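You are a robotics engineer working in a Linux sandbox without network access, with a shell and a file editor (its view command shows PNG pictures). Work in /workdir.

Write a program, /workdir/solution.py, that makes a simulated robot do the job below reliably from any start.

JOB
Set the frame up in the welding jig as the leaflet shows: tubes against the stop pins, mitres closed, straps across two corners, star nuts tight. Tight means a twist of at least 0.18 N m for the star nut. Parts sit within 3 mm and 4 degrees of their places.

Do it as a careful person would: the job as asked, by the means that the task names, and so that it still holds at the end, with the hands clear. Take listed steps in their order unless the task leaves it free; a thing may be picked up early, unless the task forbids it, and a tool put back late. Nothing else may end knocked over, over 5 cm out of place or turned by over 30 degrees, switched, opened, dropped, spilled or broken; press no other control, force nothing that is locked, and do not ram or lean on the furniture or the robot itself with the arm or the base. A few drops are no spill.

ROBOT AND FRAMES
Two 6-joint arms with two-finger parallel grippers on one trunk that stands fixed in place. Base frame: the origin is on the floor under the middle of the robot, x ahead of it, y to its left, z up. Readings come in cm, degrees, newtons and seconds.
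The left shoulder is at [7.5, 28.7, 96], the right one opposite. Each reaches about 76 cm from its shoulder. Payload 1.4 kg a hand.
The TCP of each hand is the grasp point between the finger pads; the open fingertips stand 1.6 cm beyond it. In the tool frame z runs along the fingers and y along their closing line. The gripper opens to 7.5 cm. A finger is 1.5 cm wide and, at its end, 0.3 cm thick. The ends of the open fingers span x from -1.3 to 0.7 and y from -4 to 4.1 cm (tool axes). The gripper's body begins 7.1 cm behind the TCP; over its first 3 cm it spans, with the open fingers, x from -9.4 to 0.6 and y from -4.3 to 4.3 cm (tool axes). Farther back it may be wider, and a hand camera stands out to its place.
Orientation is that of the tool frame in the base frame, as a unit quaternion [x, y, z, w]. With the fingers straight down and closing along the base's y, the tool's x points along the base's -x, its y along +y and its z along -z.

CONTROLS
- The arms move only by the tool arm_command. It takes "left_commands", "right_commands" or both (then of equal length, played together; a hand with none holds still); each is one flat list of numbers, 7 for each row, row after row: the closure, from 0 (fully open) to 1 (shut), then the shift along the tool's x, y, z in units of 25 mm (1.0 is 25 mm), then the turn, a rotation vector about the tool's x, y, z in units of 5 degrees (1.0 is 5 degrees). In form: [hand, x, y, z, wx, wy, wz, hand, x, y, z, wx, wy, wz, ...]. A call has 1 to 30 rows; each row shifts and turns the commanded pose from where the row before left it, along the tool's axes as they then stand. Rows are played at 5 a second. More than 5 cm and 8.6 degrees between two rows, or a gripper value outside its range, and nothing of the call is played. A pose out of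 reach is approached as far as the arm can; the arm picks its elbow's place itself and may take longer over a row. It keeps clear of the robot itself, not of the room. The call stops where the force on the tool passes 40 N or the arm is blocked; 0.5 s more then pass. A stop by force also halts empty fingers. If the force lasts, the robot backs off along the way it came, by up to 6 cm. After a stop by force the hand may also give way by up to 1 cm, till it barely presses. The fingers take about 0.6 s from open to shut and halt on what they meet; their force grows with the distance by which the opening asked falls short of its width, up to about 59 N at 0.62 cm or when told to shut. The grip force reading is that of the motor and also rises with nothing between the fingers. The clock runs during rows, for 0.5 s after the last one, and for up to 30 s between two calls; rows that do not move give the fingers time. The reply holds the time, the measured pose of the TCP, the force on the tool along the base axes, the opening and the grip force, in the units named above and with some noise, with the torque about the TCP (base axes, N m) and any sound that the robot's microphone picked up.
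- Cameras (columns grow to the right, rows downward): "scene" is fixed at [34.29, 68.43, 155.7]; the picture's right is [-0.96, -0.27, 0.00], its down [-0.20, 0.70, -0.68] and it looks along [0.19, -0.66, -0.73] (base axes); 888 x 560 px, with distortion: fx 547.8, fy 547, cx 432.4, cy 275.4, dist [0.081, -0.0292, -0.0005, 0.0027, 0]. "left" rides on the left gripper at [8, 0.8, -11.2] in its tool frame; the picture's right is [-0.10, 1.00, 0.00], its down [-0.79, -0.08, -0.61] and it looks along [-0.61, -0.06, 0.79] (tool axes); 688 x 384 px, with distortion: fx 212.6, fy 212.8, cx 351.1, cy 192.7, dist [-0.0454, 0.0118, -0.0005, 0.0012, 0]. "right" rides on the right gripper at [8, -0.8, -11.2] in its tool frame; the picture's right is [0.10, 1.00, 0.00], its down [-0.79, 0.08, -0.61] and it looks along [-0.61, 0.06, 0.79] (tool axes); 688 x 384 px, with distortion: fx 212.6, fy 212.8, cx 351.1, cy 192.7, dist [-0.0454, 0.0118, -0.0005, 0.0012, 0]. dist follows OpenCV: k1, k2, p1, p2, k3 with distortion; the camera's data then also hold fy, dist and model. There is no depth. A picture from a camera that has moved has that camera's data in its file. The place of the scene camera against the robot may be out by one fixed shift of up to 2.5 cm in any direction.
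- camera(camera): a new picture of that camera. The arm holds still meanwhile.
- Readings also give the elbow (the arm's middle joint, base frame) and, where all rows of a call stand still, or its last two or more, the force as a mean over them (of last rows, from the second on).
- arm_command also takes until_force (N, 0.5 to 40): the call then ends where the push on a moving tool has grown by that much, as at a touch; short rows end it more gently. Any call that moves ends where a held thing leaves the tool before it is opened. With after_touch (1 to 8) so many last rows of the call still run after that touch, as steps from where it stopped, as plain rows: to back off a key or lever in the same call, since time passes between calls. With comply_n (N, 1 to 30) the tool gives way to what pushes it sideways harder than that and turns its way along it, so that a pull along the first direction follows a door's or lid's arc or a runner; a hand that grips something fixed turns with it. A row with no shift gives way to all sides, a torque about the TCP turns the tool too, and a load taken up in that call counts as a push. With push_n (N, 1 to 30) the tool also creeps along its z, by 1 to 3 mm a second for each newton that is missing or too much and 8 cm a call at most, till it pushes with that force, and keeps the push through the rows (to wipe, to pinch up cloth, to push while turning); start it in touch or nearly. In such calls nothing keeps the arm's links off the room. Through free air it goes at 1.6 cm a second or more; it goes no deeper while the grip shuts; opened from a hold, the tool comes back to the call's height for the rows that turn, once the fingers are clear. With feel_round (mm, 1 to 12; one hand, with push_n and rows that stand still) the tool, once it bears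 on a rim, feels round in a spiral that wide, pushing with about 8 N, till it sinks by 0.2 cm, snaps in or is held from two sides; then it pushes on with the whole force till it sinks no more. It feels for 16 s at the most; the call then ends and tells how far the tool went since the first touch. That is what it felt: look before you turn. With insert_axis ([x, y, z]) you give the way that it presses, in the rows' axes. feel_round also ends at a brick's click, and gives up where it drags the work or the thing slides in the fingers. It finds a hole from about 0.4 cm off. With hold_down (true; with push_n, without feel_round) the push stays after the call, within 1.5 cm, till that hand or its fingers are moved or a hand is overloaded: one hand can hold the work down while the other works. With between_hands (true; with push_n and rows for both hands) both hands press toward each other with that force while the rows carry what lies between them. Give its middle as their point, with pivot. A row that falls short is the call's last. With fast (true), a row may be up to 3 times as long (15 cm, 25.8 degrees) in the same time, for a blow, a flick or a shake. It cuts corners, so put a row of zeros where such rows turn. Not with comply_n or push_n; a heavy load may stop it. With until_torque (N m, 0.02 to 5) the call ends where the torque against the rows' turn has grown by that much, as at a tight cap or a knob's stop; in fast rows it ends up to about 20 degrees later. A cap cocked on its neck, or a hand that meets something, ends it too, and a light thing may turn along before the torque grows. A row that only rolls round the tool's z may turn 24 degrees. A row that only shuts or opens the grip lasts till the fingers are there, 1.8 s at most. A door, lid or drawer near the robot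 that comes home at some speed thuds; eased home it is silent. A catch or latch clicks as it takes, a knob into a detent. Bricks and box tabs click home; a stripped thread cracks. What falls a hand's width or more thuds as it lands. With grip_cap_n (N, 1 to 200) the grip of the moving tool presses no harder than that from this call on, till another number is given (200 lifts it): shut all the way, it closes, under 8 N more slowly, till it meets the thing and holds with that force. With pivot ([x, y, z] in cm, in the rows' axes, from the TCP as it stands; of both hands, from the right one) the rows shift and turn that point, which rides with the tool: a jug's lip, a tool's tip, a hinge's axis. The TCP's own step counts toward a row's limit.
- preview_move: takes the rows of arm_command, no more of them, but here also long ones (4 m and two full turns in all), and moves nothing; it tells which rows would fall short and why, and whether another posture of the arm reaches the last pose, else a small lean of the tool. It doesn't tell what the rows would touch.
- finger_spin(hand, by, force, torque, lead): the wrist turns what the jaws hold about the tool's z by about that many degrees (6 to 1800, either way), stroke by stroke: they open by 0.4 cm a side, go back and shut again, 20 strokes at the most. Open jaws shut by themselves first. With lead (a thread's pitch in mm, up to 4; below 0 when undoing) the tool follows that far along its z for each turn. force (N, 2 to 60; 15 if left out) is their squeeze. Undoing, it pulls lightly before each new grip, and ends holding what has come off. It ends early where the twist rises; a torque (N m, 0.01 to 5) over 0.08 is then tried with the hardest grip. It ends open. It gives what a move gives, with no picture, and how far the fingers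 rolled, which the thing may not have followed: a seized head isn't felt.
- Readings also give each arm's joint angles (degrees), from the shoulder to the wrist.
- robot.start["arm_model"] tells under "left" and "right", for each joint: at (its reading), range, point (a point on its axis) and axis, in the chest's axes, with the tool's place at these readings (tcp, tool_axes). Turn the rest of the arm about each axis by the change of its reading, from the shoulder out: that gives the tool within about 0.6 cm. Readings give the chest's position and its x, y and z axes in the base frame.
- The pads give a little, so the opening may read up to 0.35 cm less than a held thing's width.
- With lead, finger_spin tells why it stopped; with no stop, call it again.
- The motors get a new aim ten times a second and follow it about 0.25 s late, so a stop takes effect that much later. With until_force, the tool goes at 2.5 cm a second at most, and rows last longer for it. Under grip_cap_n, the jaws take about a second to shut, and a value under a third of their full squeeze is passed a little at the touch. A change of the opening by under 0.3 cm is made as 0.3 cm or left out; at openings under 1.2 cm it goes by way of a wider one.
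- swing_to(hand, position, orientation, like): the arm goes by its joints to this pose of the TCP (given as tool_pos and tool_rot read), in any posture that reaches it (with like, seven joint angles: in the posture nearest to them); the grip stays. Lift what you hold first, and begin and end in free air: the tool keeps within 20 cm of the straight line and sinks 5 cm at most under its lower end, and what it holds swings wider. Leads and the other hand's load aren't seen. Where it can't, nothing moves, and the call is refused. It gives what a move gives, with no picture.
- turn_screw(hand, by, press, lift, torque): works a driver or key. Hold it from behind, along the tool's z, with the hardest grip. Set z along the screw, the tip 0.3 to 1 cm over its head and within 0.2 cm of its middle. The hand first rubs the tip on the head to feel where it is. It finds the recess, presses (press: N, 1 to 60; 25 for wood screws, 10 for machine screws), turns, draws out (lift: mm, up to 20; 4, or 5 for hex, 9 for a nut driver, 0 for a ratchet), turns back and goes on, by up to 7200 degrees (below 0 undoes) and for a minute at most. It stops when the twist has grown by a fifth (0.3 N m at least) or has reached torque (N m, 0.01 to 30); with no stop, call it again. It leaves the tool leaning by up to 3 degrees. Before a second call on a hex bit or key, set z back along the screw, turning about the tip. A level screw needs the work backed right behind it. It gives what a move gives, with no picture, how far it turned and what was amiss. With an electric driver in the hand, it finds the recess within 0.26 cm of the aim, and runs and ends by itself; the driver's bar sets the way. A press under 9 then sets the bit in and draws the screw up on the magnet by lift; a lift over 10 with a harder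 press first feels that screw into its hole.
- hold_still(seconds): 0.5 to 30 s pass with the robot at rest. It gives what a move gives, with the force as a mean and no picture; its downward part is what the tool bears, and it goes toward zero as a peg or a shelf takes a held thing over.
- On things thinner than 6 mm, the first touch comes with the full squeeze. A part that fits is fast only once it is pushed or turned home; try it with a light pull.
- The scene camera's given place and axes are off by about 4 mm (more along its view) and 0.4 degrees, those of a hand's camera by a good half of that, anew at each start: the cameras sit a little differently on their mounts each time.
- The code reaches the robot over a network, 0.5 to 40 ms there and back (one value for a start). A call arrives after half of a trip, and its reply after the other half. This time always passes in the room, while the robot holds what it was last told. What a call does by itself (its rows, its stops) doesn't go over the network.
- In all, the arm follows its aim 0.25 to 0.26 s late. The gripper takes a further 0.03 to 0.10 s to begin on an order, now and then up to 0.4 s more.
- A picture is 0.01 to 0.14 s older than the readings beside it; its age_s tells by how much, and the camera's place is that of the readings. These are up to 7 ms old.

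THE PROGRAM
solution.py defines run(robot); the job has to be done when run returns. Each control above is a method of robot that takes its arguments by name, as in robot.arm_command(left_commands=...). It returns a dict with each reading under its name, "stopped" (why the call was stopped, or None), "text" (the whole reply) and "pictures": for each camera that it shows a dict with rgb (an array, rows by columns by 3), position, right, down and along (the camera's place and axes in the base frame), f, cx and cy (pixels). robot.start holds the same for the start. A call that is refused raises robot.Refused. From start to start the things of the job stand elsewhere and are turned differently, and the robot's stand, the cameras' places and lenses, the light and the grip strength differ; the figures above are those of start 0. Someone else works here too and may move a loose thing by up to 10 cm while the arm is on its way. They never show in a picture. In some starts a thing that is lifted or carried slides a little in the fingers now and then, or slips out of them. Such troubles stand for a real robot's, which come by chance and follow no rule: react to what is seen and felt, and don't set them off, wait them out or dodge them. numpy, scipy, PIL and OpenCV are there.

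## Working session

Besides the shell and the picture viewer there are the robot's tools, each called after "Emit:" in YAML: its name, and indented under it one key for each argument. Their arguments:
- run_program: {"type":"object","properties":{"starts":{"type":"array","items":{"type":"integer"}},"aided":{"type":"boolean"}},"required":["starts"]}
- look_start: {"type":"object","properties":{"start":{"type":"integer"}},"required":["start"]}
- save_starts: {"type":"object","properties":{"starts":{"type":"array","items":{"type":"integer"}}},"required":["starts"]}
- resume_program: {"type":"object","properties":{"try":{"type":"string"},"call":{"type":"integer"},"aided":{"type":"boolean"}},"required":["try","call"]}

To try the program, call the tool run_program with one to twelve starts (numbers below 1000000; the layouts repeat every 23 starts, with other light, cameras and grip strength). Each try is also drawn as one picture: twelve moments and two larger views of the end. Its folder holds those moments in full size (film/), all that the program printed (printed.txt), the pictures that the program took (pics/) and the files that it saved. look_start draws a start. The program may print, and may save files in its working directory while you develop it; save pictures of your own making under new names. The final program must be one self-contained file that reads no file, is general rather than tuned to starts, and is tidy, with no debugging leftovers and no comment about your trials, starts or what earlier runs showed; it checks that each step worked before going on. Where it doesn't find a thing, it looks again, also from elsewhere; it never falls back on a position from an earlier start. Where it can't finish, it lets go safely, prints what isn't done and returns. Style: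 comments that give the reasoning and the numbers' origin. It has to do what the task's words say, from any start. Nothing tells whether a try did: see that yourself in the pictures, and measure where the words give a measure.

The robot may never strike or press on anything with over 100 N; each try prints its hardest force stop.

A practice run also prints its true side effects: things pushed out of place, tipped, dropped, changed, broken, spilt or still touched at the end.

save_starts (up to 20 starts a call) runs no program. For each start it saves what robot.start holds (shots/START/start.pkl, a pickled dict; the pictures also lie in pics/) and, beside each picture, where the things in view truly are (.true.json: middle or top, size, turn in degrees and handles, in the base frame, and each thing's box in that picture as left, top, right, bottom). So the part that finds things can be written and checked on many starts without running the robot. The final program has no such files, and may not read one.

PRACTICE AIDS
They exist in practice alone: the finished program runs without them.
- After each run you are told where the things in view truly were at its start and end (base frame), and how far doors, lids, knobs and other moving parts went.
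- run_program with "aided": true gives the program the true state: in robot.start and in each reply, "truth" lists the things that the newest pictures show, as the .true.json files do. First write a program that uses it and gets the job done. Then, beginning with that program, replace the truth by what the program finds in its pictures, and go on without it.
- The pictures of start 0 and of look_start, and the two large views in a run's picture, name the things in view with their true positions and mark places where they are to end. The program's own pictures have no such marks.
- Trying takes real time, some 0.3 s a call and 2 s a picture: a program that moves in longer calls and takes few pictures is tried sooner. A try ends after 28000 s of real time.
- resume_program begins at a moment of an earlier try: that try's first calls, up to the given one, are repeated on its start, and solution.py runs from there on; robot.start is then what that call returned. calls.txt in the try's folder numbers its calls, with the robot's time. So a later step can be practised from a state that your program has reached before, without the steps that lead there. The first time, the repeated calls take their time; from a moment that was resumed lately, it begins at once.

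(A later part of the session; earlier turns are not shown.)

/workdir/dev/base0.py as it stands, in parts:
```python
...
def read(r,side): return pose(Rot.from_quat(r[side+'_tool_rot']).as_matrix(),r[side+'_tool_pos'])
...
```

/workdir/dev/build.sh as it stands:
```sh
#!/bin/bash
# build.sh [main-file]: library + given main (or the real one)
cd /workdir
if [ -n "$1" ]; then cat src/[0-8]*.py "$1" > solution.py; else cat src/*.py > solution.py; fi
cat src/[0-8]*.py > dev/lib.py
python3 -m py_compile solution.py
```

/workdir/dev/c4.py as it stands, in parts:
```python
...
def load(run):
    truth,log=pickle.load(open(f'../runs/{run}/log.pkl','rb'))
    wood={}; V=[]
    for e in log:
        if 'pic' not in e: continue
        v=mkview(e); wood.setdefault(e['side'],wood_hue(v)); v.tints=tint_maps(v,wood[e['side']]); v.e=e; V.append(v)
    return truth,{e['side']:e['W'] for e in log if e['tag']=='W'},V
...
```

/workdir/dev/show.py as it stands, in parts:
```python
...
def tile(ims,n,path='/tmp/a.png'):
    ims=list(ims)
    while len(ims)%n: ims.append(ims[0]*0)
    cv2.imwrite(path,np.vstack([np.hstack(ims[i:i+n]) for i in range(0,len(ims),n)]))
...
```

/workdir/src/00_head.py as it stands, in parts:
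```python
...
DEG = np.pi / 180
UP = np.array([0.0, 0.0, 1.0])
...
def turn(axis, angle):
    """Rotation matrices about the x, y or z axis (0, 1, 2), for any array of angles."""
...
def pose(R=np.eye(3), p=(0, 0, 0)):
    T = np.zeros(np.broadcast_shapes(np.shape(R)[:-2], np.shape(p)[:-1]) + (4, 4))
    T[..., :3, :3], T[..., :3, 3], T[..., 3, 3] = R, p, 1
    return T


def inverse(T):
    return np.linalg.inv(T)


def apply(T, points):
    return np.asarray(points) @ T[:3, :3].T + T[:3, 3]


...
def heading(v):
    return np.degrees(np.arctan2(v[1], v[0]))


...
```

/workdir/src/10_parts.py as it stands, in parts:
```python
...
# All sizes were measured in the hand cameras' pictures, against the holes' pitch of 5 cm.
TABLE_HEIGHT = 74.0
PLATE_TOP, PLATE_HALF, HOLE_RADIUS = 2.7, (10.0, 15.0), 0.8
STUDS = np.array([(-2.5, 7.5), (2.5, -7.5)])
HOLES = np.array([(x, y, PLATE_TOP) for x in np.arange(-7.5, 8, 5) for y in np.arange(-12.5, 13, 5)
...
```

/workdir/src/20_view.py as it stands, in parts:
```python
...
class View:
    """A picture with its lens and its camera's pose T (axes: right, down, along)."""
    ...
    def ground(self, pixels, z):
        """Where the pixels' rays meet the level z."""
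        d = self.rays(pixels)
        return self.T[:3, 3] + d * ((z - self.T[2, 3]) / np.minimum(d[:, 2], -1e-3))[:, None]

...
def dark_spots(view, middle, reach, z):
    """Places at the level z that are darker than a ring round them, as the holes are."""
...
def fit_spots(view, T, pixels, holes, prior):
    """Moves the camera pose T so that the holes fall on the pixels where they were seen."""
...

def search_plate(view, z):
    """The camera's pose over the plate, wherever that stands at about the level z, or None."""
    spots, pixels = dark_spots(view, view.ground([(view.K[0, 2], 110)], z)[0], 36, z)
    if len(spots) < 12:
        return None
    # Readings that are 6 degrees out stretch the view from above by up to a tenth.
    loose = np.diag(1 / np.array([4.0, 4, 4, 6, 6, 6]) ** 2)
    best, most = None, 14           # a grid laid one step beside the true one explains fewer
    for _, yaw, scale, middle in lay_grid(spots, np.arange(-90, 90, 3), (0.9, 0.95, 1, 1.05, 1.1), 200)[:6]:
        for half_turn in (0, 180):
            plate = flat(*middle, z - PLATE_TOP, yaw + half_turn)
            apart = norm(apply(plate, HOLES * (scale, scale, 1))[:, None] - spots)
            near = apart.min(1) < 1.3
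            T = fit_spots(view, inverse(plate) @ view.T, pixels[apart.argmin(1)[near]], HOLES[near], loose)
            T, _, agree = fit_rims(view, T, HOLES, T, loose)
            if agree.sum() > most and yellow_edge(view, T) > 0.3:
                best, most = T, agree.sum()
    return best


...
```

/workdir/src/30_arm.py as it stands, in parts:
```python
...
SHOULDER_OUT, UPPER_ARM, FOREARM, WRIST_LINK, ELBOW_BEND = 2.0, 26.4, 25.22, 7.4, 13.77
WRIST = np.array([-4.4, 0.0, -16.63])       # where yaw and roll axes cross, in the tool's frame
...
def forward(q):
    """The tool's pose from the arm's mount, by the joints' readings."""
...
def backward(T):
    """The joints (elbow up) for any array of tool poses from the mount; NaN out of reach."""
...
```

```bash
cd /workdir; cat src/30_arm.py dev/e9.py dev/c4.py dev/show.py
```

```text
# ---------------------------------------------------------------- the arms

# Link lengths and the elbow's built-in bend, from robot.start["arm_model"].  Joints here
# are: swivel, shoulder, elbow, wrist pitch, wrist yaw and roll, signed alike for both arms.
SHOULDER_OUT, UPPER_ARM, FOREARM, WRIST_LINK, ELBOW_BEND = 2.0, 26.4, 25.22, 7.4, 13.77
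WRIST = np.array([-4.4, 0.0, -16.63])       # where yaw and roll axes cross, in the tool's frame
JOINT_LOW = np.array([-140, -85, ELBOW_BEND, -88, -88, -118])
JOINT_HIGH = np.array([140, 118, 175, 88, 88, 118])
# A moving joint trails its aim by its friction over its stiffness (measured, degrees).
TRAIL = np.array([0.26, 0.75, 0.52, 0.36, 0.38, 0.44])

# What the readings miss, as mean and spread of each unknown: the mount's shift and tilt,
# the joints' zero points, their sag under gravity, the gears' play, the camera's seat, and
# a remainder in each joint that lasts only while the posture does.
MOUNT, ZERO, SAG, PLAY, SEAT, REST = (slice(0, 6), slice(6, 12), slice(12, 16), slice(16, 22),
                                      slice(22, 28), slice(28, 34))
ERROR_MEAN = np.r_[np.zeros(12), 0.3, 0.2, 0.6, -0.4, 0.18, 0.05, 0.03, 0.02, 0.06, 0.05, np.zeros(12)]
ERROR_SPREAD = np.r_[3, 3, 1.5, 1, 1, 4, 0.3, 1, 1, 3, 3, 3, 0.3, 0.4, 0.4, 0.3, 0.05, [0.03] * 5,
                     [0.25] * 3, [0.25] * 3, 0.06, 0.06, 0.08, 0.1, 0.1, 0.1]


def forward(q):
    """The tool's pose from the arm's mount, by the joints' readings."""
    swivel, shoulder, elbow, pitch, yaw, roll = q
    slopes_ = np.array([shoulder, shoulder + elbow - ELBOW_BEND, shoulder + elbow + pitch]) * DEG
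    links = np.array([UPPER_ARM, FOREARM, WRIST_LINK])
    plane = turn(2, swivel)
    R = plane @ turn(1, shoulder + elbow + pitch) @ turn(0, yaw) @ turn(2, roll)
    return pose(R, plane @ (SHOULDER_OUT + links @ np.sin(slopes_), 0, links @ np.cos(slopes_)) - R @ WRIST)


def backward(T):
    """The joints (elbow up) for any array of tool poses from the mount; NaN out of reach."""
    R = T[..., :3, :3]
    wrist = T[..., :3, 3] + R @ WRIST
    swivel = np.degrees(np.arctan2(wrist[..., 1], wrist[..., 0]))
    M = turn(2, -swivel) @ R
    slope = np.arctan2(M[..., 0, 2], M[..., 2, 2]) % (2 * np.pi)
    out = norm(wrist[..., :2]) - SHOULDER_OUT - WRIST_LINK * np.sin(slope)
    high = wrist[..., 2] - WRIST_LINK * np.cos(slope)
    cosine = (out ** 2 + high ** 2 - UPPER_ARM ** 2 - FOREARM ** 2) / (2 * UPPER_ARM * FOREARM)
    bend = np.arccos(np.where(abs(cosine) <= 1, cosine, np.nan))
    shoulder = np.arctan2(out, high) - np.arctan2(FOREARM * np.sin(bend), UPPER_ARM + FOREARM * cosine)
    elbow = bend + ELBOW_BEND * DEG
    return np.stack([swivel * DEG, shoulder, elbow, slope - shoulder - elbow,
                     -np.arcsin(np.clip(M[..., 1, 2], -1, 1)), np.arctan2(M[..., 1, 0], M[..., 1, 1])], -1) / DEG


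def joint_room(q):
    """Degrees to the nearest joint's end; a straight elbow counts half, as it gives no reach."""
    room = np.minimum(q - JOINT_LOW, JOINT_HIGH - q) * (1, 1, 0.5, 1, 1, 1)
    return np.nan_to_num(room.min(-1), nan=-99)


class Arm:
    """One arm with its hand and camera, and a Kalman filter of what its readings miss."""

    def __init__(self, robot, side):
        self.robot, self.side = robot, side
        self.sign = 1 if side == "left" else -1
        model = robot.start["arm_model"][side]
        self.mount = pose(p=(*model["point"][0][:2], robot.start["chest position"][2]))
        self.opening = self.asked = FULL_OPENING
        self.note(robot.start)
        axes = Rotation.from_matrix(np.array(model["tool_axes"]).T).as_matrix()
        self.camera = inverse(pose(axes, robot.start[side + "_tool_pos"])) @ View(robot.start["pictures"][side]).T
        self.base = self.mount                   # the mount in the jig's frame, once that is found
        self.errors, self.spread = ERROR_MEAN.copy(), np.diag(ERROR_SPREAD ** 2)
        self.slack = np.zeros(6)                 # on which flank of its gear each joint lies, -1 to 1
        self.q_seen = self.q
        self.aim = None                          # the commanded pose, where it is known
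        self.find_seat(View(robot.start["pictures"][side]))

    # ---- readings and the model

    def note(self, reply):
        """Takes in a reply.  The joints read to 0.1 degree only; the tool's place refines them."""
        j = reply[self.side + "_joint angles"]
        q = np.array([-self.sign * j[0], j[1], j[3], j[4], -self.sign * (j[5] - 90), -self.sign * j[6]])
        place = np.array(reply[self.side + "_tool_pos"]) - self.mount[:3, 3]
        miss, J = slopes(lambda s: forward(q + s)[:3, 3] - place, 6)
        self.q = q - np.linalg.solve(J.T @ J + 0.1 * np.eye(6), J.T @ miss)
        self.opening, self.reply = reply[self.side + "_opening"], reply
        return reply

    def bent(self, q, errors):
        """What the joints truly are beyond their readings q."""
        upper, fore, hand = np.sin(np.radians([q[..., 1], q[..., 1] + q[..., 2] - ELBOW_BEND, q[..., 1:4].sum(-1)]))
        none = np.zeros_like(upper)
        weight = np.stack([none, upper + 0.6 * fore + 0.1 * hand, fore + 0.2 * hand, hand,
                           np.sin(q[..., 4] * DEG), none], -1)
        return errors[ZERO] + errors[REST] + weight * np.r_[0, errors[SAG], 0] - errors[PLAY] * self.slack

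    def tool(self, q=None, errors=None):
        """The tool's true pose at the readings q, or now."""
        q, errors = self.q if q is None else q, self.errors if errors is None else errors
        return nudged(self.base, errors[MOUNT]) @ forward(q + self.bent(q, errors))

    def lens(self, errors=None):
        """The camera's true pose in the tool's frame."""
        return nudged(self.camera, (self.errors if errors is None else errors)[SEAT])

    def joints(self, T):
        """The readings at which the tool truly is at T (any array of poses)."""
        true = backward(inverse(nudged(self.base, self.errors[MOUNT])) @ T)
        return true - self.bent(true - self.errors[ZERO], self.errors)

    def picture(self):
        view = View(self.robot.camera(camera=self.side)["pictures"][self.side])
        # The camera's place is given more finely than the joints are.
        read = inverse(self.mount) @ view.T @ inverse(self.camera)
        miss, J = slopes(lambda s: gap(read, forward(self.q + s)), 6)
        self.q = self.q - np.linalg.solve(J.T @ J + 0.003 * np.eye(6), J.T @ miss)
        view.T = self.tool() @ self.lens()
        view.paint(view.free, hand_solids(self.opening), self.lens(), 2)
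        return view

    def find_seat(self, view):
        """Measures how the camera sits on the hand, by the outline of the wide open fingers."""
        points, outward, along = finger_outline(FULL_OPENING)
        view.free[:] = 1
        prior, seat = inverse(self.spread[SEAT, SEAT]), self.errors[SEAT].copy()
        for reach in (7, 4, 3, 2, 2):
            found, normal, rise = find_edges(view, view.grey, points, outward, along, reach, nudged(self.camera, seat))
            misses, J = slopes(lambda s: ((view.project(points, nudged(self.camera, seat + s)) - found)
                                          * normal).sum(1), 6)
            step, info, _ = robust_step(misses, J, np.clip(rise / 3 - 0.5, 0, 1), prior,
                                        seat - self.errors[SEAT], reach / 2.5)
            seat += step
        self.errors[SEAT], self.spread[SEAT, SEAT] = seat, inverse(prior + info)

    def learn(self, view, holes):
        """Corrects the view's pose and the arm's model by the holes; says whether any were seen."""
        keep = np.ones(len(self.errors))
        keep[REST] = np.exp(-norm(self.q - self.q_seen) / 15 - 0.3)
        self.q_seen = self.q
        self.errors = ERROR_MEAN + keep * (self.errors - ERROR_MEAN)
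        self.spread = self.spread * np.outer(keep, keep) + np.diag((1 - keep ** 2) * ERROR_SPREAD ** 2)
        view.T = expected = self.tool() @ self.lens()
        _, H = slopes(lambda s: gap(expected, self.tool(errors=self.errors + s) @ self.lens(self.errors + s)),
                      len(self.errors))
        doubt = H @ self.spread @ H.T
        info = sight_plate(view, holes, doubt)
        if info is not None:
            gain = self.spread @ H.T @ inverse(doubt)
            self.errors = self.errors + gain @ gap(expected, view.T)
            self.spread = self.spread - gain @ (doubt - inverse(inverse(doubt) + info)) @ gain.T
        view.tool = view.T @ inverse(self.lens())
        return info is not None

    def anchor(self, view):
        """Finds the plate anywhere in a view and takes its frame from then on; says whether it did."""
        T = search_plate(view, TABLE_HEIGHT + PLATE_TOP)
        if T is None:
            return False
        # The mount stands upright, so only the place and the heading are taken over.
        seen = view.T @ inverse(T)
        self.base = inverse(flat(seen[0, 3], seen[1, 3], TABLE_HEIGHT, heading(seen[:3, 0]))) @ self.mount
        return self.learn(view, HOLES)

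    # ---- moving

    def swing(self, q):
        """Goes to the readings q through free air, which also fixes the commanded pose anew."""
        T = self.mount @ forward(q)
        s = -self.sign
        like = [s * q[0], q[1], 0, q[2], q[3], 90 + s * q[4], s * q[5]]
        before = self.q
        try:
            reply = self.note(self.robot.swing_to(
                hand=self.side, position=T[:3, 3].tolist(), like=[float(a) for a in like],
                orientation=Rotation.from_matrix(T[:3, :3]).as_quat().tolist()))
        except self.robot.Refused as refusal:
            raise Trouble(f"the {self.side} arm may not swing there: {refusal}")
        self.slack = np.clip(self.slack + (self.q - before) / 0.2, -1, 1)
        self.aim = None if reply["stopped"] else forward(q)

    def send(self, aims, openings=None, **options):
        """Plays joint aims as rows, five a second."""
        if self.aim is None:
            self.aim = forward(self.q)
        openings = np.broadcast_to(self.asked if openings is None else openings, len(aims))
        rows = []
        for q, opening in zip(aims, openings):
            step = inverse(self.aim) @ forward(q)
            # Rows count to two decimals; rounding here keeps the commanded pose known exactly.
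            row = np.round(gap(pose(), step) / (2.5, 2.5, 2.5, 5, 5, 5), 2)
            self.aim = self.aim @ nudged(pose(), row * (2.5, 2.5, 2.5, 5, 5, 5))
            rows.append([round(1 - opening / FULL_OPENING, 2), *row])
        self.asked = openings[-1]
        for first in range(0, len(rows), 30):
            try:
                reply = self.note(self.robot.arm_command(
                    **{self.side + "_commands": np.ravel(rows[first:first + 30]).tolist()}, **options))
            except self.robot.Refused as refusal:
                self.aim = None
                raise Trouble(f"the {self.side} arm refused a move: {refusal}")
            if reply["stopped"]:
                self.aim = None
                raise Trouble(f"the {self.side} arm was stopped: {reply['stopped']}")

    def follow(self, path, openings=None, free=True):
        """Leads the joints along a path of readings, aiming ahead of each by what it trails."""
        path = np.array(path)
        if joint_room(path).min() < 0.5:
            raise Trouble(f"the {self.side} arm cannot reach there")
        before, passed, lead, aims = self.q, self.q, np.zeros(6), []
        for q in path:
            moves = abs(q - passed) > 0.04
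            lead = np.where(moves, np.sign(q - passed), lead)
            self.slack = np.clip(self.slack + (q - before) / 0.2, -1, 1)
            passed, before = np.where(moves, q, passed), q
            aims.append(q + lead * TRAIL)
        # A row to arrive, then the aim goes back to where friction holds the joints both ways.
        self.send(np.clip([*aims, aims[-1], path[-1]], JOINT_LOW + 0.3, JOINT_HIGH - 0.3), openings)
        if free:        # in free air, half of a miss is chance and half a drift of the commanded pose
            self.aim = forward(backward(self.aim) - 0.5 * (path[-1] - self.q))

    def sweep(self, *stations, speed=16.0):
        """Moves the joints evenly from station to station, easing in and out."""
        stations = np.array([self.q, *stations])
        fine = np.linspace(0, len(stations) - 1, 20 * len(stations))
        path = np.stack([np.interp(fine, np.arange(len(stations)), joint) for joint in stations.T], -1)
        poses = [forward(q) for q in path]
        steps = np.array([gap(A, B) for A, B in zip(poses, poses[1:])])
        # Rows per step; a turn of 1.8 degrees counts like 1 cm, as in the rows' own limits.
        rows = np.r_[0, np.cumsum(np.maximum(norm(steps[:, :3]), norm(steps[:, 3:]) / 1.8) * 5 / speed + 1e-6)]
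        at = eased(int(rows[-1]) + 1) * rows[-1]
        self.follow(np.stack([np.interp(at, rows, joint) for joint in path.T], -1))

    def glide(self, T, speed=8.0, free=True):
        """Moves the tool straight to T at about speed cm/s."""
        start = self.tool()
        step = gap(start, T)
        count = int(max(norm(step[:3]), norm(step[3:]) / 2.5) * 5 / speed) + 1
        self.follow(self.joints(np.array([nudged(start, s * step) for s in eased(count)])), free=free)

    def settle(self, T, within, point=(0, 0, 0), tries=8):
        """Corrects till a point of the tool is that near to where T has it; height counts a third.

        Each correction ends about 1.2 mm off at random, so the measure is eased with every try.
        """
        for done in range(tries):
            if norm((apply(T, point) - apply(self.tool(), point)) * (1, 1, 0.33)) < within * (1 + done / 8):
                return
            self.follow([self.joints(T)])

    def grip(self, opening):
        """Opens or shuts the fingers to this width while the arm stands; returns the width read."""
        self.send([backward(self.aim)], opening)
        return self.opening


import pickle
def viewpoint(arm, target, distance, roll=0.0, off=14.0, lean0=0):
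    origin = nudged(arm.base, arm.errors[MOUNT])[:3, 3]
    az = heading(np.subtract(target, origin))
    for lean in np.arange(lean0, 70, 3.0):
        R = pointing(az + roll, lean, az)
        T = pose(R, target - R @ (arm.camera[:3, 3] + distance * np.array([-np.sin(off * DEG), 0, np.cos(off * DEG)])))
        if joint_room(arm.joints(T)) > 4:
            return T
def run(robot):
    np.set_printoptions(suppress=True,precision=2,linewidth=200)
    arms={s:Arm(robot,s) for s in ('left','right')}; log=[]
    truth={}
    for t in robot.start['truth']: truth[(t['name'],tuple(t['centre']))]=t
    class Spy:
        def __init__(s): s.start=robot.start; s.Refused=robot.Refused
        def __getattr__(s,k): return getattr(robot,k)
        def camera(s,camera):
            r=robot.camera(camera=camera); s.last=r['pictures'][camera]; s.truth=r.get('truth',[])
            for t in s.truth: truth[(t['name'],tuple(t['centre']))]=t
            return r
    spy=Spy()
    for a in arms.values(): a.robot=spy
    def look(a,tag,first=False):
        v=a.picture(); T0=a.tool(); ok=a.anchor(v) if first else a.learn(v,HOLES)
        log.append(dict(tag=tag,side=a.side,pic=spy.last,T=v.T,lens=a.lens(),opening=a.opening,ok=ok,truth=spy.truth,holes=getattr(v,'holes',0))); return ok
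    parkq=lambda a:np.array([a.sign*45,5,92,75,0,0.])
    go=lambda a,T:a.sweep(a.joints(T))
    for a in arms.values(): a.swing(parkq(a))
    for side,a in arms.items():
        go(a,viewpoint(a,np.array([46,10,76.]),42))
        if not look(a,'anchor',True): print('NO ANCHOR'); return
        for d,roll,p in ((26,60,(0,0,2.7)),(26,-60,(0,0,2.7))):
            T=viewpoint(a,np.array(p)+(0,4*a.sign,0),d,roll,22)
            go(a,T); look(a,'calib')
        for p,roll in (((-6,30,0),0),((14,28,0),0),((4,34,0),70)) if side=='left' else (((-6,-30,0),0),((14,-24,0),0),((8,-34,0),-70)):
            go(a,viewpoint(a,np.array(p,float),38,roll)); look(a,'survey')
        W=nudged(a.base,a.errors[MOUNT])@inverse(shifted(a.mount,(0.9*a.sign,-0.3,0)))
        for (name,c),t in list(truth.items()):
            if ('tube' in name)!=(side=='left') or 'holder' in name or 'gear' in name or 'leaflet' in name or c[1]<-55: continue
            p=apply(W,c)
            for roll in ((0,60) if t['tilt'] else (0,)):
                T=viewpoint(a,p,21,roll,20)
                if T is None or T[2,3]<7: T=viewpoint(a,p,26,roll,20)
                go(a,T); look(a,name)
        log.append(dict(tag='W',side=side,W=W))
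        a.sweep(parkq(a))
    pickle.dump((truth,log),open('log.pkl','wb'))
from show import *
import time,sys
def load(run):
    truth,log=pickle.load(open(f'../runs/{run}/log.pkl','rb'))
    wood={}; V=[]
    for e in log:
        if 'pic' not in e: continue
        v=mkview(e); wood.setdefault(e['side'],wood_hue(v)); v.tints=tint_maps(v,wood[e['side']]); v.e=e; V.append(v)
    return truth,{e['side']:e['W'] for e in log if e['tag']=='W'},V
def findall(V,W,truth,verbose=True):
    parts=[]
    for kind in (HOLDER,LONG,SHORT,STRAP,NUT,PIN):
        for k in range(kind.count+1):
            t0=time.time(); p=seek(V,kind,JIG+parts,(5,0),(27,55))
            if p is None: 
                if verbose: print(kind.name,'none',round(time.time()-t0,1))
                break
            if k<kind.count: parts.append(p)
            side='left' if p.place[1]>0 else 'right'
            c=apply(inverse(W[side]),apply(p.T,(0,0,-1.0 if kind is PIN else 0)))
            t=min(truth.values(),key=lambda t:norm(c[:2]-t['centre'][:2]))
            if verbose: print(kind.name,'EXTRA' if k==kind.count else '',p.place,f'fit {p.fit:.2f} seen {p.seen} tilt {np.degrees(np.arccos(p.T[2,2])):.0f} yaw {heading(p.T[:3,0])-heading(W[side][:3,0]):.0f}',round(time.time()-t0,1),'|',t['name'][:9],c[:2]-t['centre'][:2],t['tilt'],t['yaw'])
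    return parts
if __name__=='__main__':
  for run in sys.argv[1:]:
    truth,W,V=load(run); print('==',run)
    findall([v for v in V if v.e['tag'] in('anchor','calib','survey')],W,truth)
from lib import *
import pickle
np.set_printoptions(suppress=True,precision=2,linewidth=200)
def canvas(rgb,k): return cv2.resize(np.clip(rgb,0,255).astype(np.uint8)[...,::-1],None,fx=k,fy=k,interpolation=cv2.INTER_CUBIC)
def dots(im,uv,k,col=(0,255,0),r=1):
    for u,v in uv.reshape(-1,2):
        if abs(u)<2000 and abs(v)<2000: cv2.circle(im,(int(((u+.5)*k-.5)*16),int(((v+.5)*k-.5)*16)),int(r*16),col,-1,cv2.LINE_AA,4)
def tile(ims,n,path='/tmp/a.png'):
    ims=list(ims)
    while len(ims)%n: ims.append(ims[0]*0)
    cv2.imwrite(path,np.vstack([np.hstack(ims[i:i+n]) for i in range(0,len(ims),n)]))
def mkview(e):
    v=View(e['pic']); v.T=e['T']; v.paint(v.free,hand_solids(e['opening']),e['lens'],2); v.tool=v.T@inverse(e['lens']); return v
```

View /workdir/start0/pics/000_scene.png

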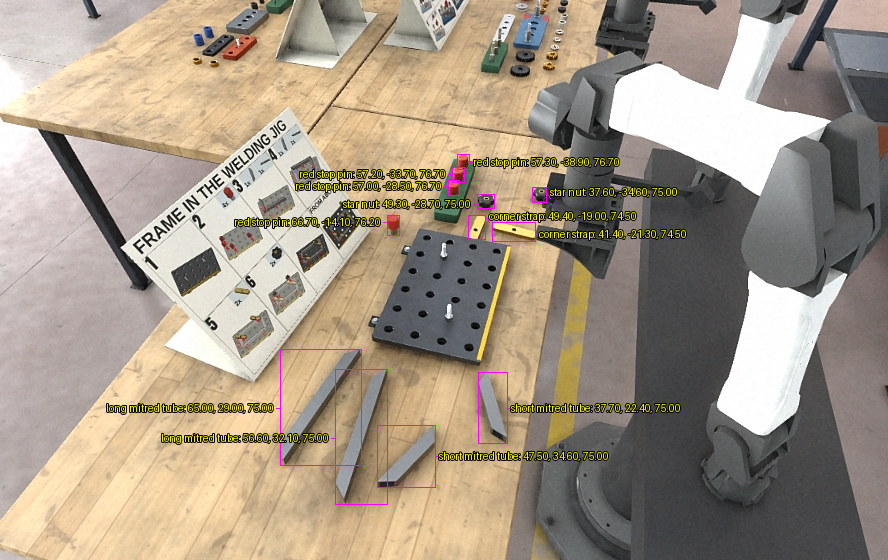

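```bash
cd /workdir; ls shots/0 shots/0/pics; cat shots/0/pics/*scene.true.json | head -c 5000; ls runs/013_start6/pics | head -50
```

```text
shots/0:
pics
start.pkl

shots/0/pics:
000_left.json
000_left.png
000_left.true.json
000_right.json
000_right.png
000_right.true.json
000_scene.json
000_scene.png
000_scene.true.json
{"time_s": 0.0, "things": [{"name": "red stop pin", "centre": [66.7, -14.1, 76.2], "size": [2.5, 2.5, 4.4], "yaw": -127.0, "tilt": 0, "foot_top_z": [74.0, 78.5], "box": [387, 215, 399, 235]}, {"name": "red stop pin", "centre": [57.0, -28.5, 76.7], "size": [2.5, 2.5, 4.4], "yaw": -88.0, "tilt": 0, "foot_top_z": [74.5, 79.0], "box": [448, 180, 459, 195]}, {"name": "red stop pin", "centre": [57.2, -33.7, 76.7], "size": [2.5, 2.5, 4.4], "yaw": -88.0, "tilt": 0, "foot_top_z": [74.5, 79.0], "box": [452, 167, 464, 182]}, {"name": "red stop pin", "centre": [57.3, -38.9, 76.7], "size": [2.5, 2.5, 4.4], "yaw": -88.0, "tilt": 0, "foot_top_z": [74.5, 79.0], "box": [457, 154, 469, 169]}, {"name": "long mitred tube", "centre": [65.0, 29.0, 75.0], "size": [22.3, 2.0, 2.0], "yaw": -100.0, "tilt": 0, "foot_top_z": [74.0, 76.0], "box": [280, 349, 361, 465]}, {"name": "long mitred tube", "centre": [56.6, 32.1, 75.0], "size": [22.3, 2.0, 2.0], "yaw": -87.0, "tilt": 0, "foot_top_z": [74.0, 76.0], "box": [335, 369, 387, 504]}, {"name": "short mitred tube", "centre": [47.5, 34.6, 75.0], "size": [12.3, 2.0, 2.0], "yaw": 63.0, "tilt": 0, "foot_top_z": [74.0, 76.0], "box": [377, 425, 435, 487]}, {"name": "short mitred tube", "centre": [37.7, 22.4, 75.0], "size": [12.3, 2.0, 2.0], "yaw": -64.0, "tilt": 0, "foot_top_z": [74.0, 76.0], "box": [478, 372, 507, 443]}, {"name": "corner strap", "centre": [41.4, -21.3, 74.5], "size": [9.8, 2.2, 1.0], "yaw": 174.0, "tilt": 0, "foot_top_z":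 [74.0, 75.0], "box": [492, 222, 535, 241]}, {"name": "corner strap", "centre": [49.4, -19.0, 74.5], "size": [9.8, 2.2, 1.0], "yaw": -93.0, "tilt": 0, "foot_top_z": [74.0, 75.0], "box": [468, 215, 485, 239]}, {"name": "star nut", "centre": [37.6, -34.6, 75.0], "size": [3.8, 3.8, 2.1], "yaw": 10.0, "tilt": 0, "foot_top_z": [74.0, 76.1], "box": [532, 187, 546, 202]}, {"name": "star nut", "centre": [49.3, -28.7, 75.0], "size": [3.8, 3.8, 2.1], "yaw": 119.0, "tilt": 0, "foot_top_z": [74.0, 76.1], "box": [477, 194, 494, 208]}]}000_left.json
000_left.png
000_right.json
000_right.png
000_scene.json
000_scene.png
005_left.json
005_left.png
007_left.json
007_left.png
010_left.json
010_left.png
012_left.json
012_left.png
015_left.json
015_left.png
017_left.json
017_left.png
020_left.json
020_left.png
022_left.json
022_left.png
024_left.json
024_left.png
027_left.json
027_left.png
031_right.json
031_right.png
033_right.json
033_right.png
036_right.json
036_right.png
038_right.json
038_right.png
040_right.json
040_right.png
043_right.json
043_right.png
045_right.json
045_right.png
048_right.json
048_right.png
050_right.json
050_right.png
053_right.json
053_right.png
055_right.json
055_right.png
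057_right.json
057_right.png
```

```bash
cd /workdir/dev; python3 -c "
from show import *
import glob
fs=['005_left','007_left','012_left','031_right','038_right','045_right']
tile([cv2.imread(f'../runs/013_start6/pics/{f}.png') for f in fs],2)
"
```

```text
(no output)
```

View /tmp/a.png

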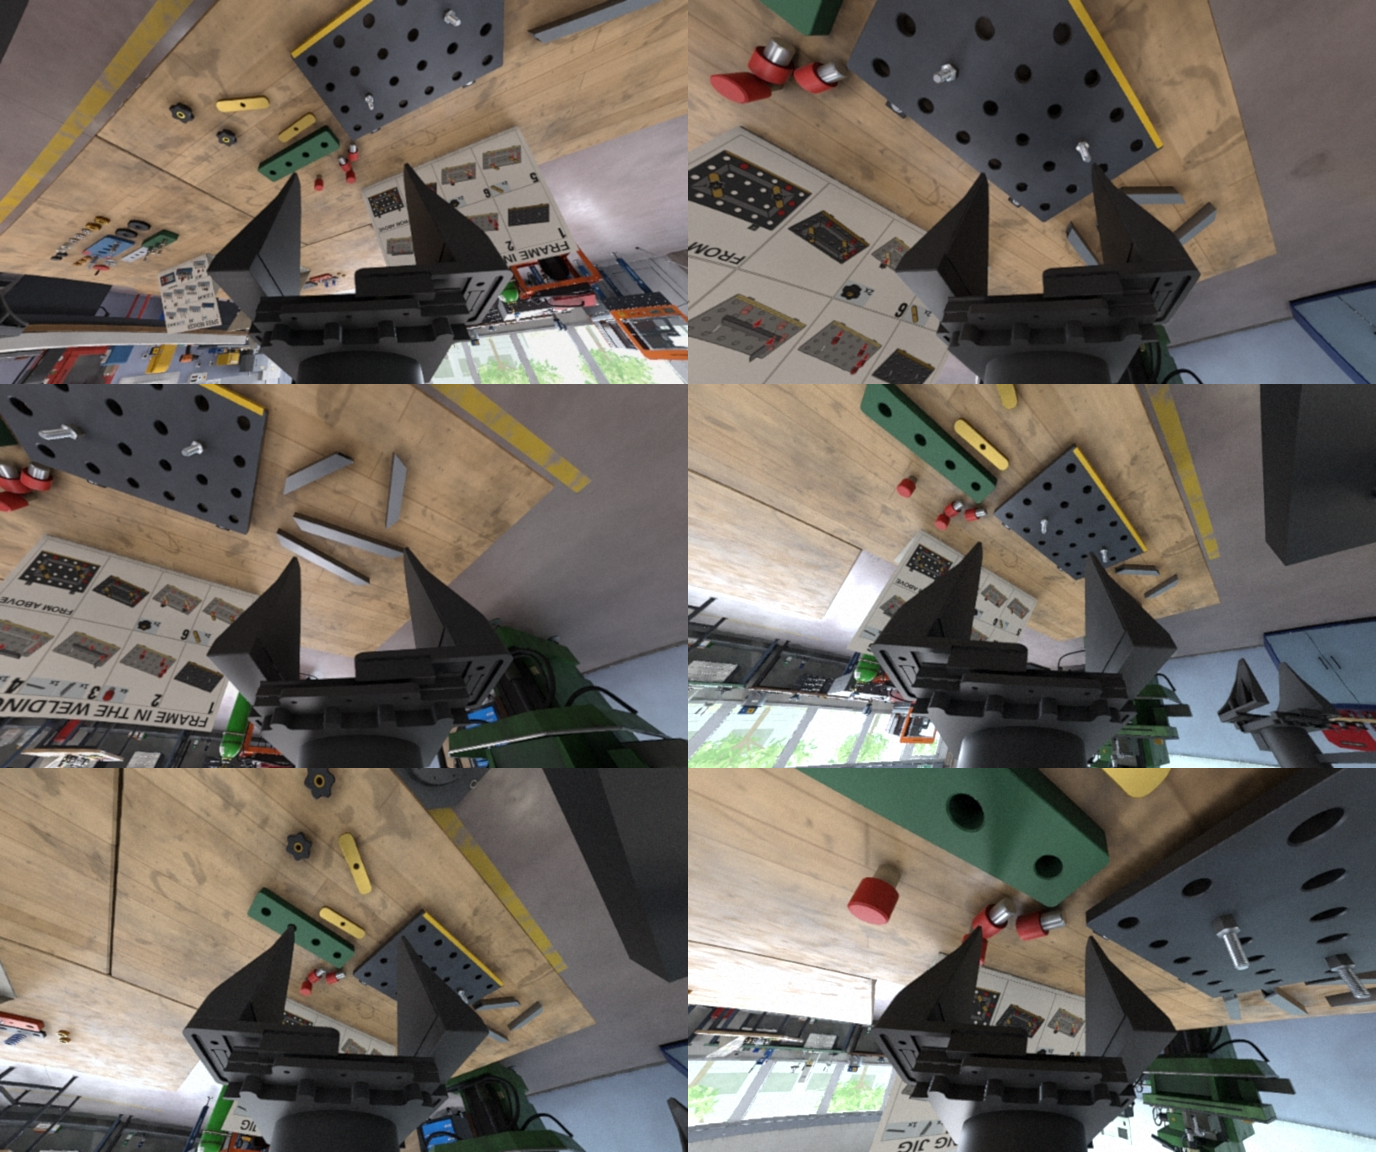

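```bash
cd /workdir; python3 - <<'E'
import re
p='src/30_arm.py'; s=open(p).read()
a=s.index('def forward(q):'); b=s.index('def backward(T):')
s=s[:a]+'''def forward(q):
    """The tool's pose from the arm's mount, for any array of joint readings."""
    swivel, shoulder, elbow, pitch, yaw, roll = np.moveaxis(q, -1, 0)
    slants = np.stack([shoulder, shoulder + elbow - ELBOW_BEND, shoulder + elbow + pitch], -1) * DEG
    links = np.array([[UPPER_ARM], [FOREARM], [WRIST_LINK]])
    plane = turn(2, swivel)
    R = plane @ turn(1, shoulder + elbow + pitch) @ turn(0, yaw) @ turn(2, roll)
    return pose(R, plane[..., 0] * (SHOULDER_OUT + np.sin(slants) @ links) + UP * (np.cos(slants) @ links) - R @ WRIST)


'''+s[b:]
open(p,'w').write(s)
p='src/00_head.py'; s=open(p).read()
s=s.replace('''    return np.asarray(points) @ T[:3, :3].T + T[:3, 3]
''','''    """Points carried by a pose; for an array of poses, all the points by each."""
    shift = T[:3, 3] if T.ndim == 2 else T[..., None, :3, 3]
    return np.asarray(points) @ np.swapaxes(T[..., :3, :3], -1, -2) + shift
''')
open(p,'w').write(s)
E
dev/build.sh dev/e9.py; cd dev; cat > p0.py <<'E'
# layouts in the jig frame from the saved starts (for planner tests)
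from show import *
import json,glob
L={}
for n in range(40):
    st=pickle.load(open(f'../shots/{n}/start.pkl','rb'))
    things={}
    for cam in ('scene','left','right'):
        for t in json.load(open(f'../shots/{n}/pics/000_{cam}.true.json'))['things']: things[(t['name'],tuple(t['centre']))]=t
    v=View(st['pictures']['scene'])
    # take out the camera's shift with the true boxes
    ts=[t for t in json.load(open(f'../shots/{n}/pics/000_scene.true.json'))['things'] if t['name'] in('star nut','red stop pin','corner strap','short mitred tube') and t['centre'][1]>-55]
    P=np.array([t['centre'] for t in ts]); uv=np.array([[(t['box'][0]+t['box'][2])/2,(t['box'][1]+t['box'][3])/2] for t in ts])
    v.T=fit_spots(v,v.T,uv,P,np.diag(1/np.array([2,2,2,.4,.4,.4])**2))
    T=search_plate(v,76.7)
    if T is None: print(n,'no plate',len(things)); continue
    J=v.T@inverse(T); print(n,n%23,J[:3,3],round(heading(J[:3,0]),1),len([t for t in things.values() if t['centre'][1]>-55]),v.T[:3,3])
    e=L.setdefault(n%23,dict(things={},J=[]))
    if n<23: e['things']=things
    e['J'].append((*J[:2,3],heading(J[:3,0])))
    e.setdefault('all',[]).append(things)
pickle.dump(L,open('layouts.pkl','wb'))
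E
time python3 p0.py
```

```text
0 no plate 12
1 no plate 13
2 no plate 13Traceback (most recent call last):
  File "/workdir/dev/p0.py", line 13, in <module>
    P=np.array([t['centre'] for t in ts]); uv=np.array([[(t['box'][0]+t['box'][2])/2,(t['box'][1]+t['box'][3])/2] for t in ts])
                                                          ~^^^^^^^
KeyError: 'box'

real	0m1.141s
user	0m1.158s
sys	0m0.107s
```

```bash
cd /workdir/dev; sed -i "s/if t\['name'\] in('star nut'/if 'box' in t and t['name'] in('star nut'/" p0.py; python3 - <<'E'
from show import *
ims=[]
for n in (1,2,3,4,5,6,7,8,9):
    im=cv2.imread(f'../shots/{n}/pics/000_scene.png'); ims.append(cv2.resize(im,None,fx=.6,fy=.6,interpolation=cv2.INTER_AREA))
tile(ims,3)
st=pickle.load(open(f'../shots/0/start.pkl','rb')); v=View(st['pictures']['scene'])
s,p=dark_spots(v,(48,8),30,76.7); print(len(s)); print(v.ground([(v.K[0,2],110)],76.7))
E
```

```text
55
[[ 71.64 -62.7   76.7 ]]
```

View /tmp/a.png

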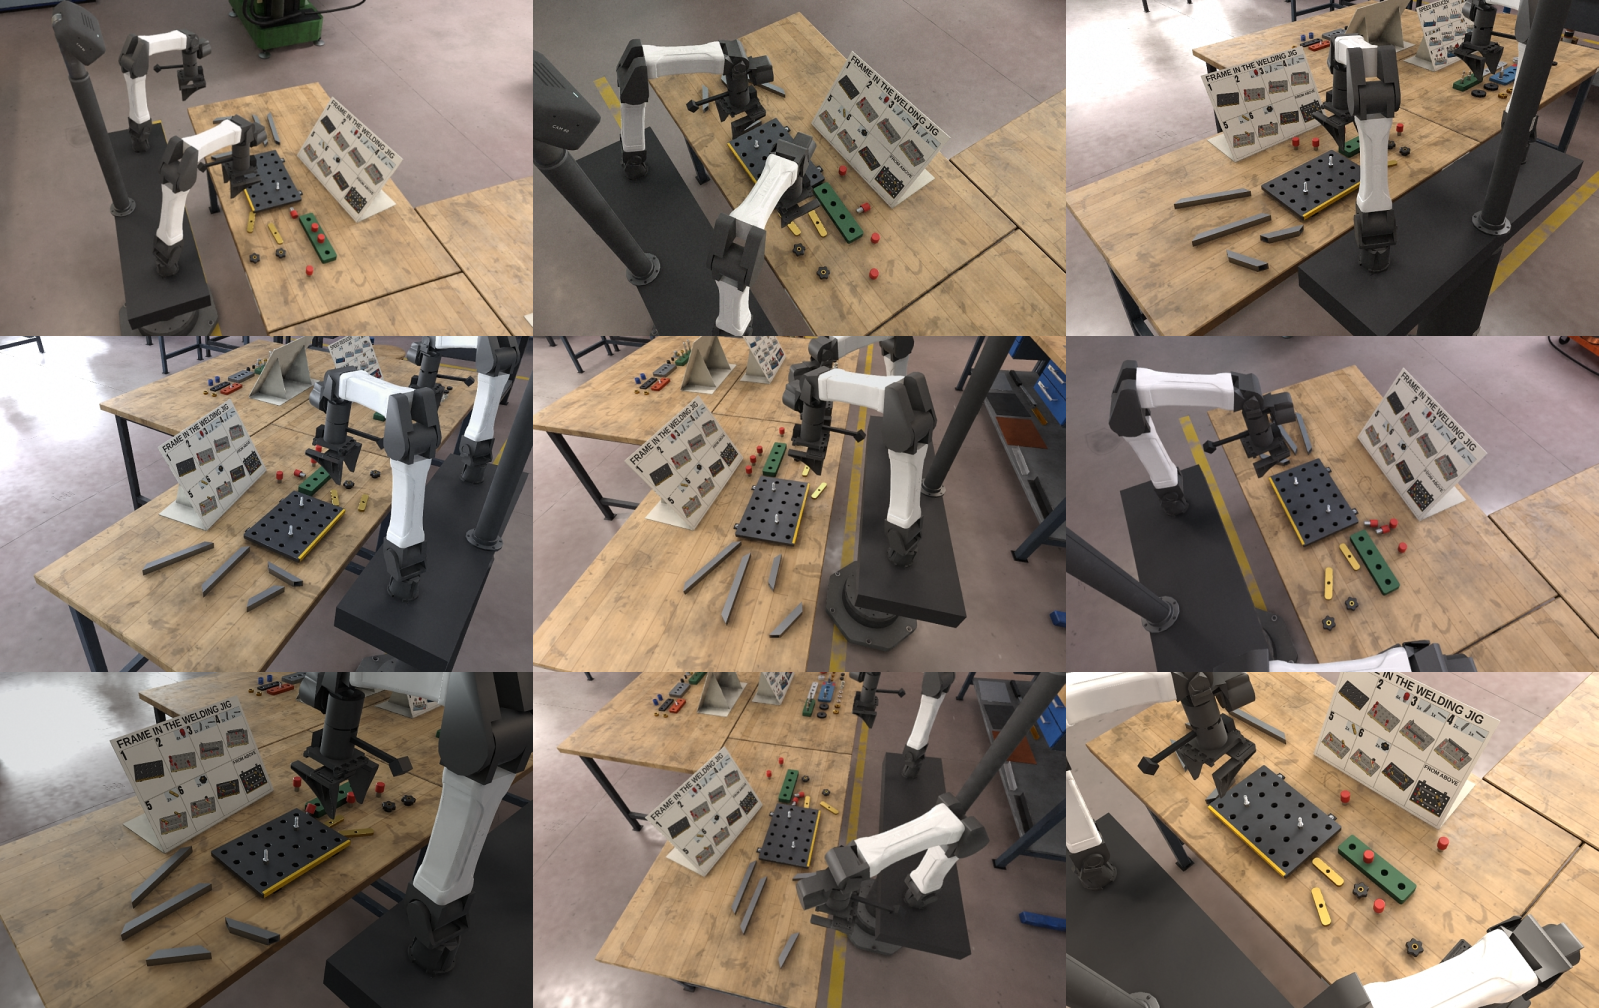

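```bash
cd /workdir; python3 - <<'E'
p='src/20_view.py'; s=open(p).read()
s=s.replace('''def search_plate(view, z):
    """The camera's pose over the plate, wherever that stands at about the level z, or None."""
    spots, pixels = dark_spots(view, view.ground([(view.K[0, 2], 110)], z)[0], 36, z)
''','''def search_plate(view):
    """The camera's pose over the plate, wherever on the bench that stands, or None.

    The view's own pose is the one that the robot reads, in the base frame.
    """
    z = TABLE_HEIGHT + PLATE_TOP
    spots, pixels = dark_spots(view, np.mean(BENCH, 0), np.ptp(BENCH, axis=0) / 2 + 5, z)
''')
open(p,'w').write(s)
p='src/10_parts.py'; s=open(p).read()
s=s.replace('''TABLE_HEIGHT = 74.0
''','''TABLE_HEIGHT = 74.0
BENCH = np.array([(27.0, -55.0), (73.0, 58.0)])     # base frame; the leaflet stands behind, another's bench beside
''')
open(p,'w').write(s)
p='src/30_arm.py'; s=open(p).read()
s=s.replace("search_plate(view, TABLE_HEIGHT + PLATE_TOP)","search_plate(view)")
open(p,'w').write(s)
E
dev/build.sh dev/e9.py; cd dev; sed -i 's/search_plate(v,76.7)/search_plate(v)/' p0.py; time python3 p0.py
```

```text
0 0 [50.79  0.37 73.08] 0.6 12 [ 33.63  69.12 155.07]
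1 1 [51.56  6.1  72.99] -0.7 13 [   7.69 -114.28  208.69]
2 no plate 13
3 3 [46.15 10.72 73.68] -0.2 12 [-38.37  86.02 159.6 ]
4 4 [46.25 10.87 73.82] -0.4 12 [ -9.21 111.82 163.48]
5 5 [45.56 10.91 74.21] 0.5 13 [ 23.62  81.73 154.69]
6 6 [45.81 20.59 73.85] 0.1 12 [ 21.69 -39.52 174.5 ]
7 7 [51.6  20.12 73.11] -0.1 12 [ -8.99  79.33 142.93]
8 8 [51.5   4.68 72.91] -0.2 12 [ 36.42  73.79 168.46]
9 9 [46.59 20.89 73.03] -0.4 13 [  7.37 -36.06 171.48]
10 no plate 13
11 11 [42.08 23.85 72.51] -0.0 12 [-30.7  146.17 186.55]
12 12 [46.12 10.77 73.94] -0.0 13 [  8.69 104.73 168.05]
13 13 [45.99 16.17 74.09] -0.2 13 [  9.14  76.13 147.3 ]
14 14 [45.94 20.68 73.5 ] 0.1 13 [ 18.55 -41.58 172.24]
15 15 [41.93 24.87 73.46] -0.4 13 [-34.06 153.93 174.6 ]
16 16 [46.34 10.1  73.25] -0.1 12 [  9.73  66.84 162.77]
17 17 [46.65 20.   73.4 ] -0.3 12 [ -5.51 114.54 169.35]
18 no plate 13
19 19 [45.85 15.59 74.06] -0.1 13 [  7.55 -41.92 173.17]
20 20 [46.51 10.22 73.48] -0.3 13 [-17.62 128.56 187.86]
21 21 [46.19 10.78 73.45] -0.2 12 [ 16.52 -47.19 169.66]
22 22 [51.49 10.98 72.53] -0.2 12 [  3.83 -60.35 198.93]
23 0 [51.76 -0.75 71.86] -0.0 13 [ 17.5   58.07 156.22]
24 no plate 13
25 no plate 13
26 3 [46.23 10.27 73.35] -0.1 13 [ 18.63  76.34 155.22]
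27 no plate 13
28 5 [45.85 10.39 73.7 ] 0.5 13 [  1.6  117.05 155.85]
29 6 [46.11 20.26 73.4 ] 0.1 12 [ 16.98  79.66 159.03]
30 7 [51.94 19.32 72.62] -0.0 12 [-15.   143.73 186.44]
31 8 [51.59  5.74 73.22] -0.3 12 [ -2.12 -31.47 175.44]
32 9 [46.23 20.84 72.97] -0.2 12 [ 18.96 -47.   167.12]
33 no plate 13
34 11 [41.13 24.88 73.68] 0.2 12 [ 12.82 108.37 114.76]
35 12 [46.17 10.85 73.74] -0.4 13 [  4.73  75.33 144.69]
36 13 [46.2  15.83 73.98] -0.3 13 [ 10.16 112.56 161.89]
37 14 [46.1  20.69 73.81] -0.3 12 [ 15.46 -12.29 184.98]
38 15 [41.26 25.83 73.43] -0.2 13 [ -5.02 -35.28 168.81]
39 16 [46.31 10.03 73.39] 0.2 13 [ -0.39  78.58 140.86]
real	0m14.484s
user	0m14.478s
sys	0m0.208s
```

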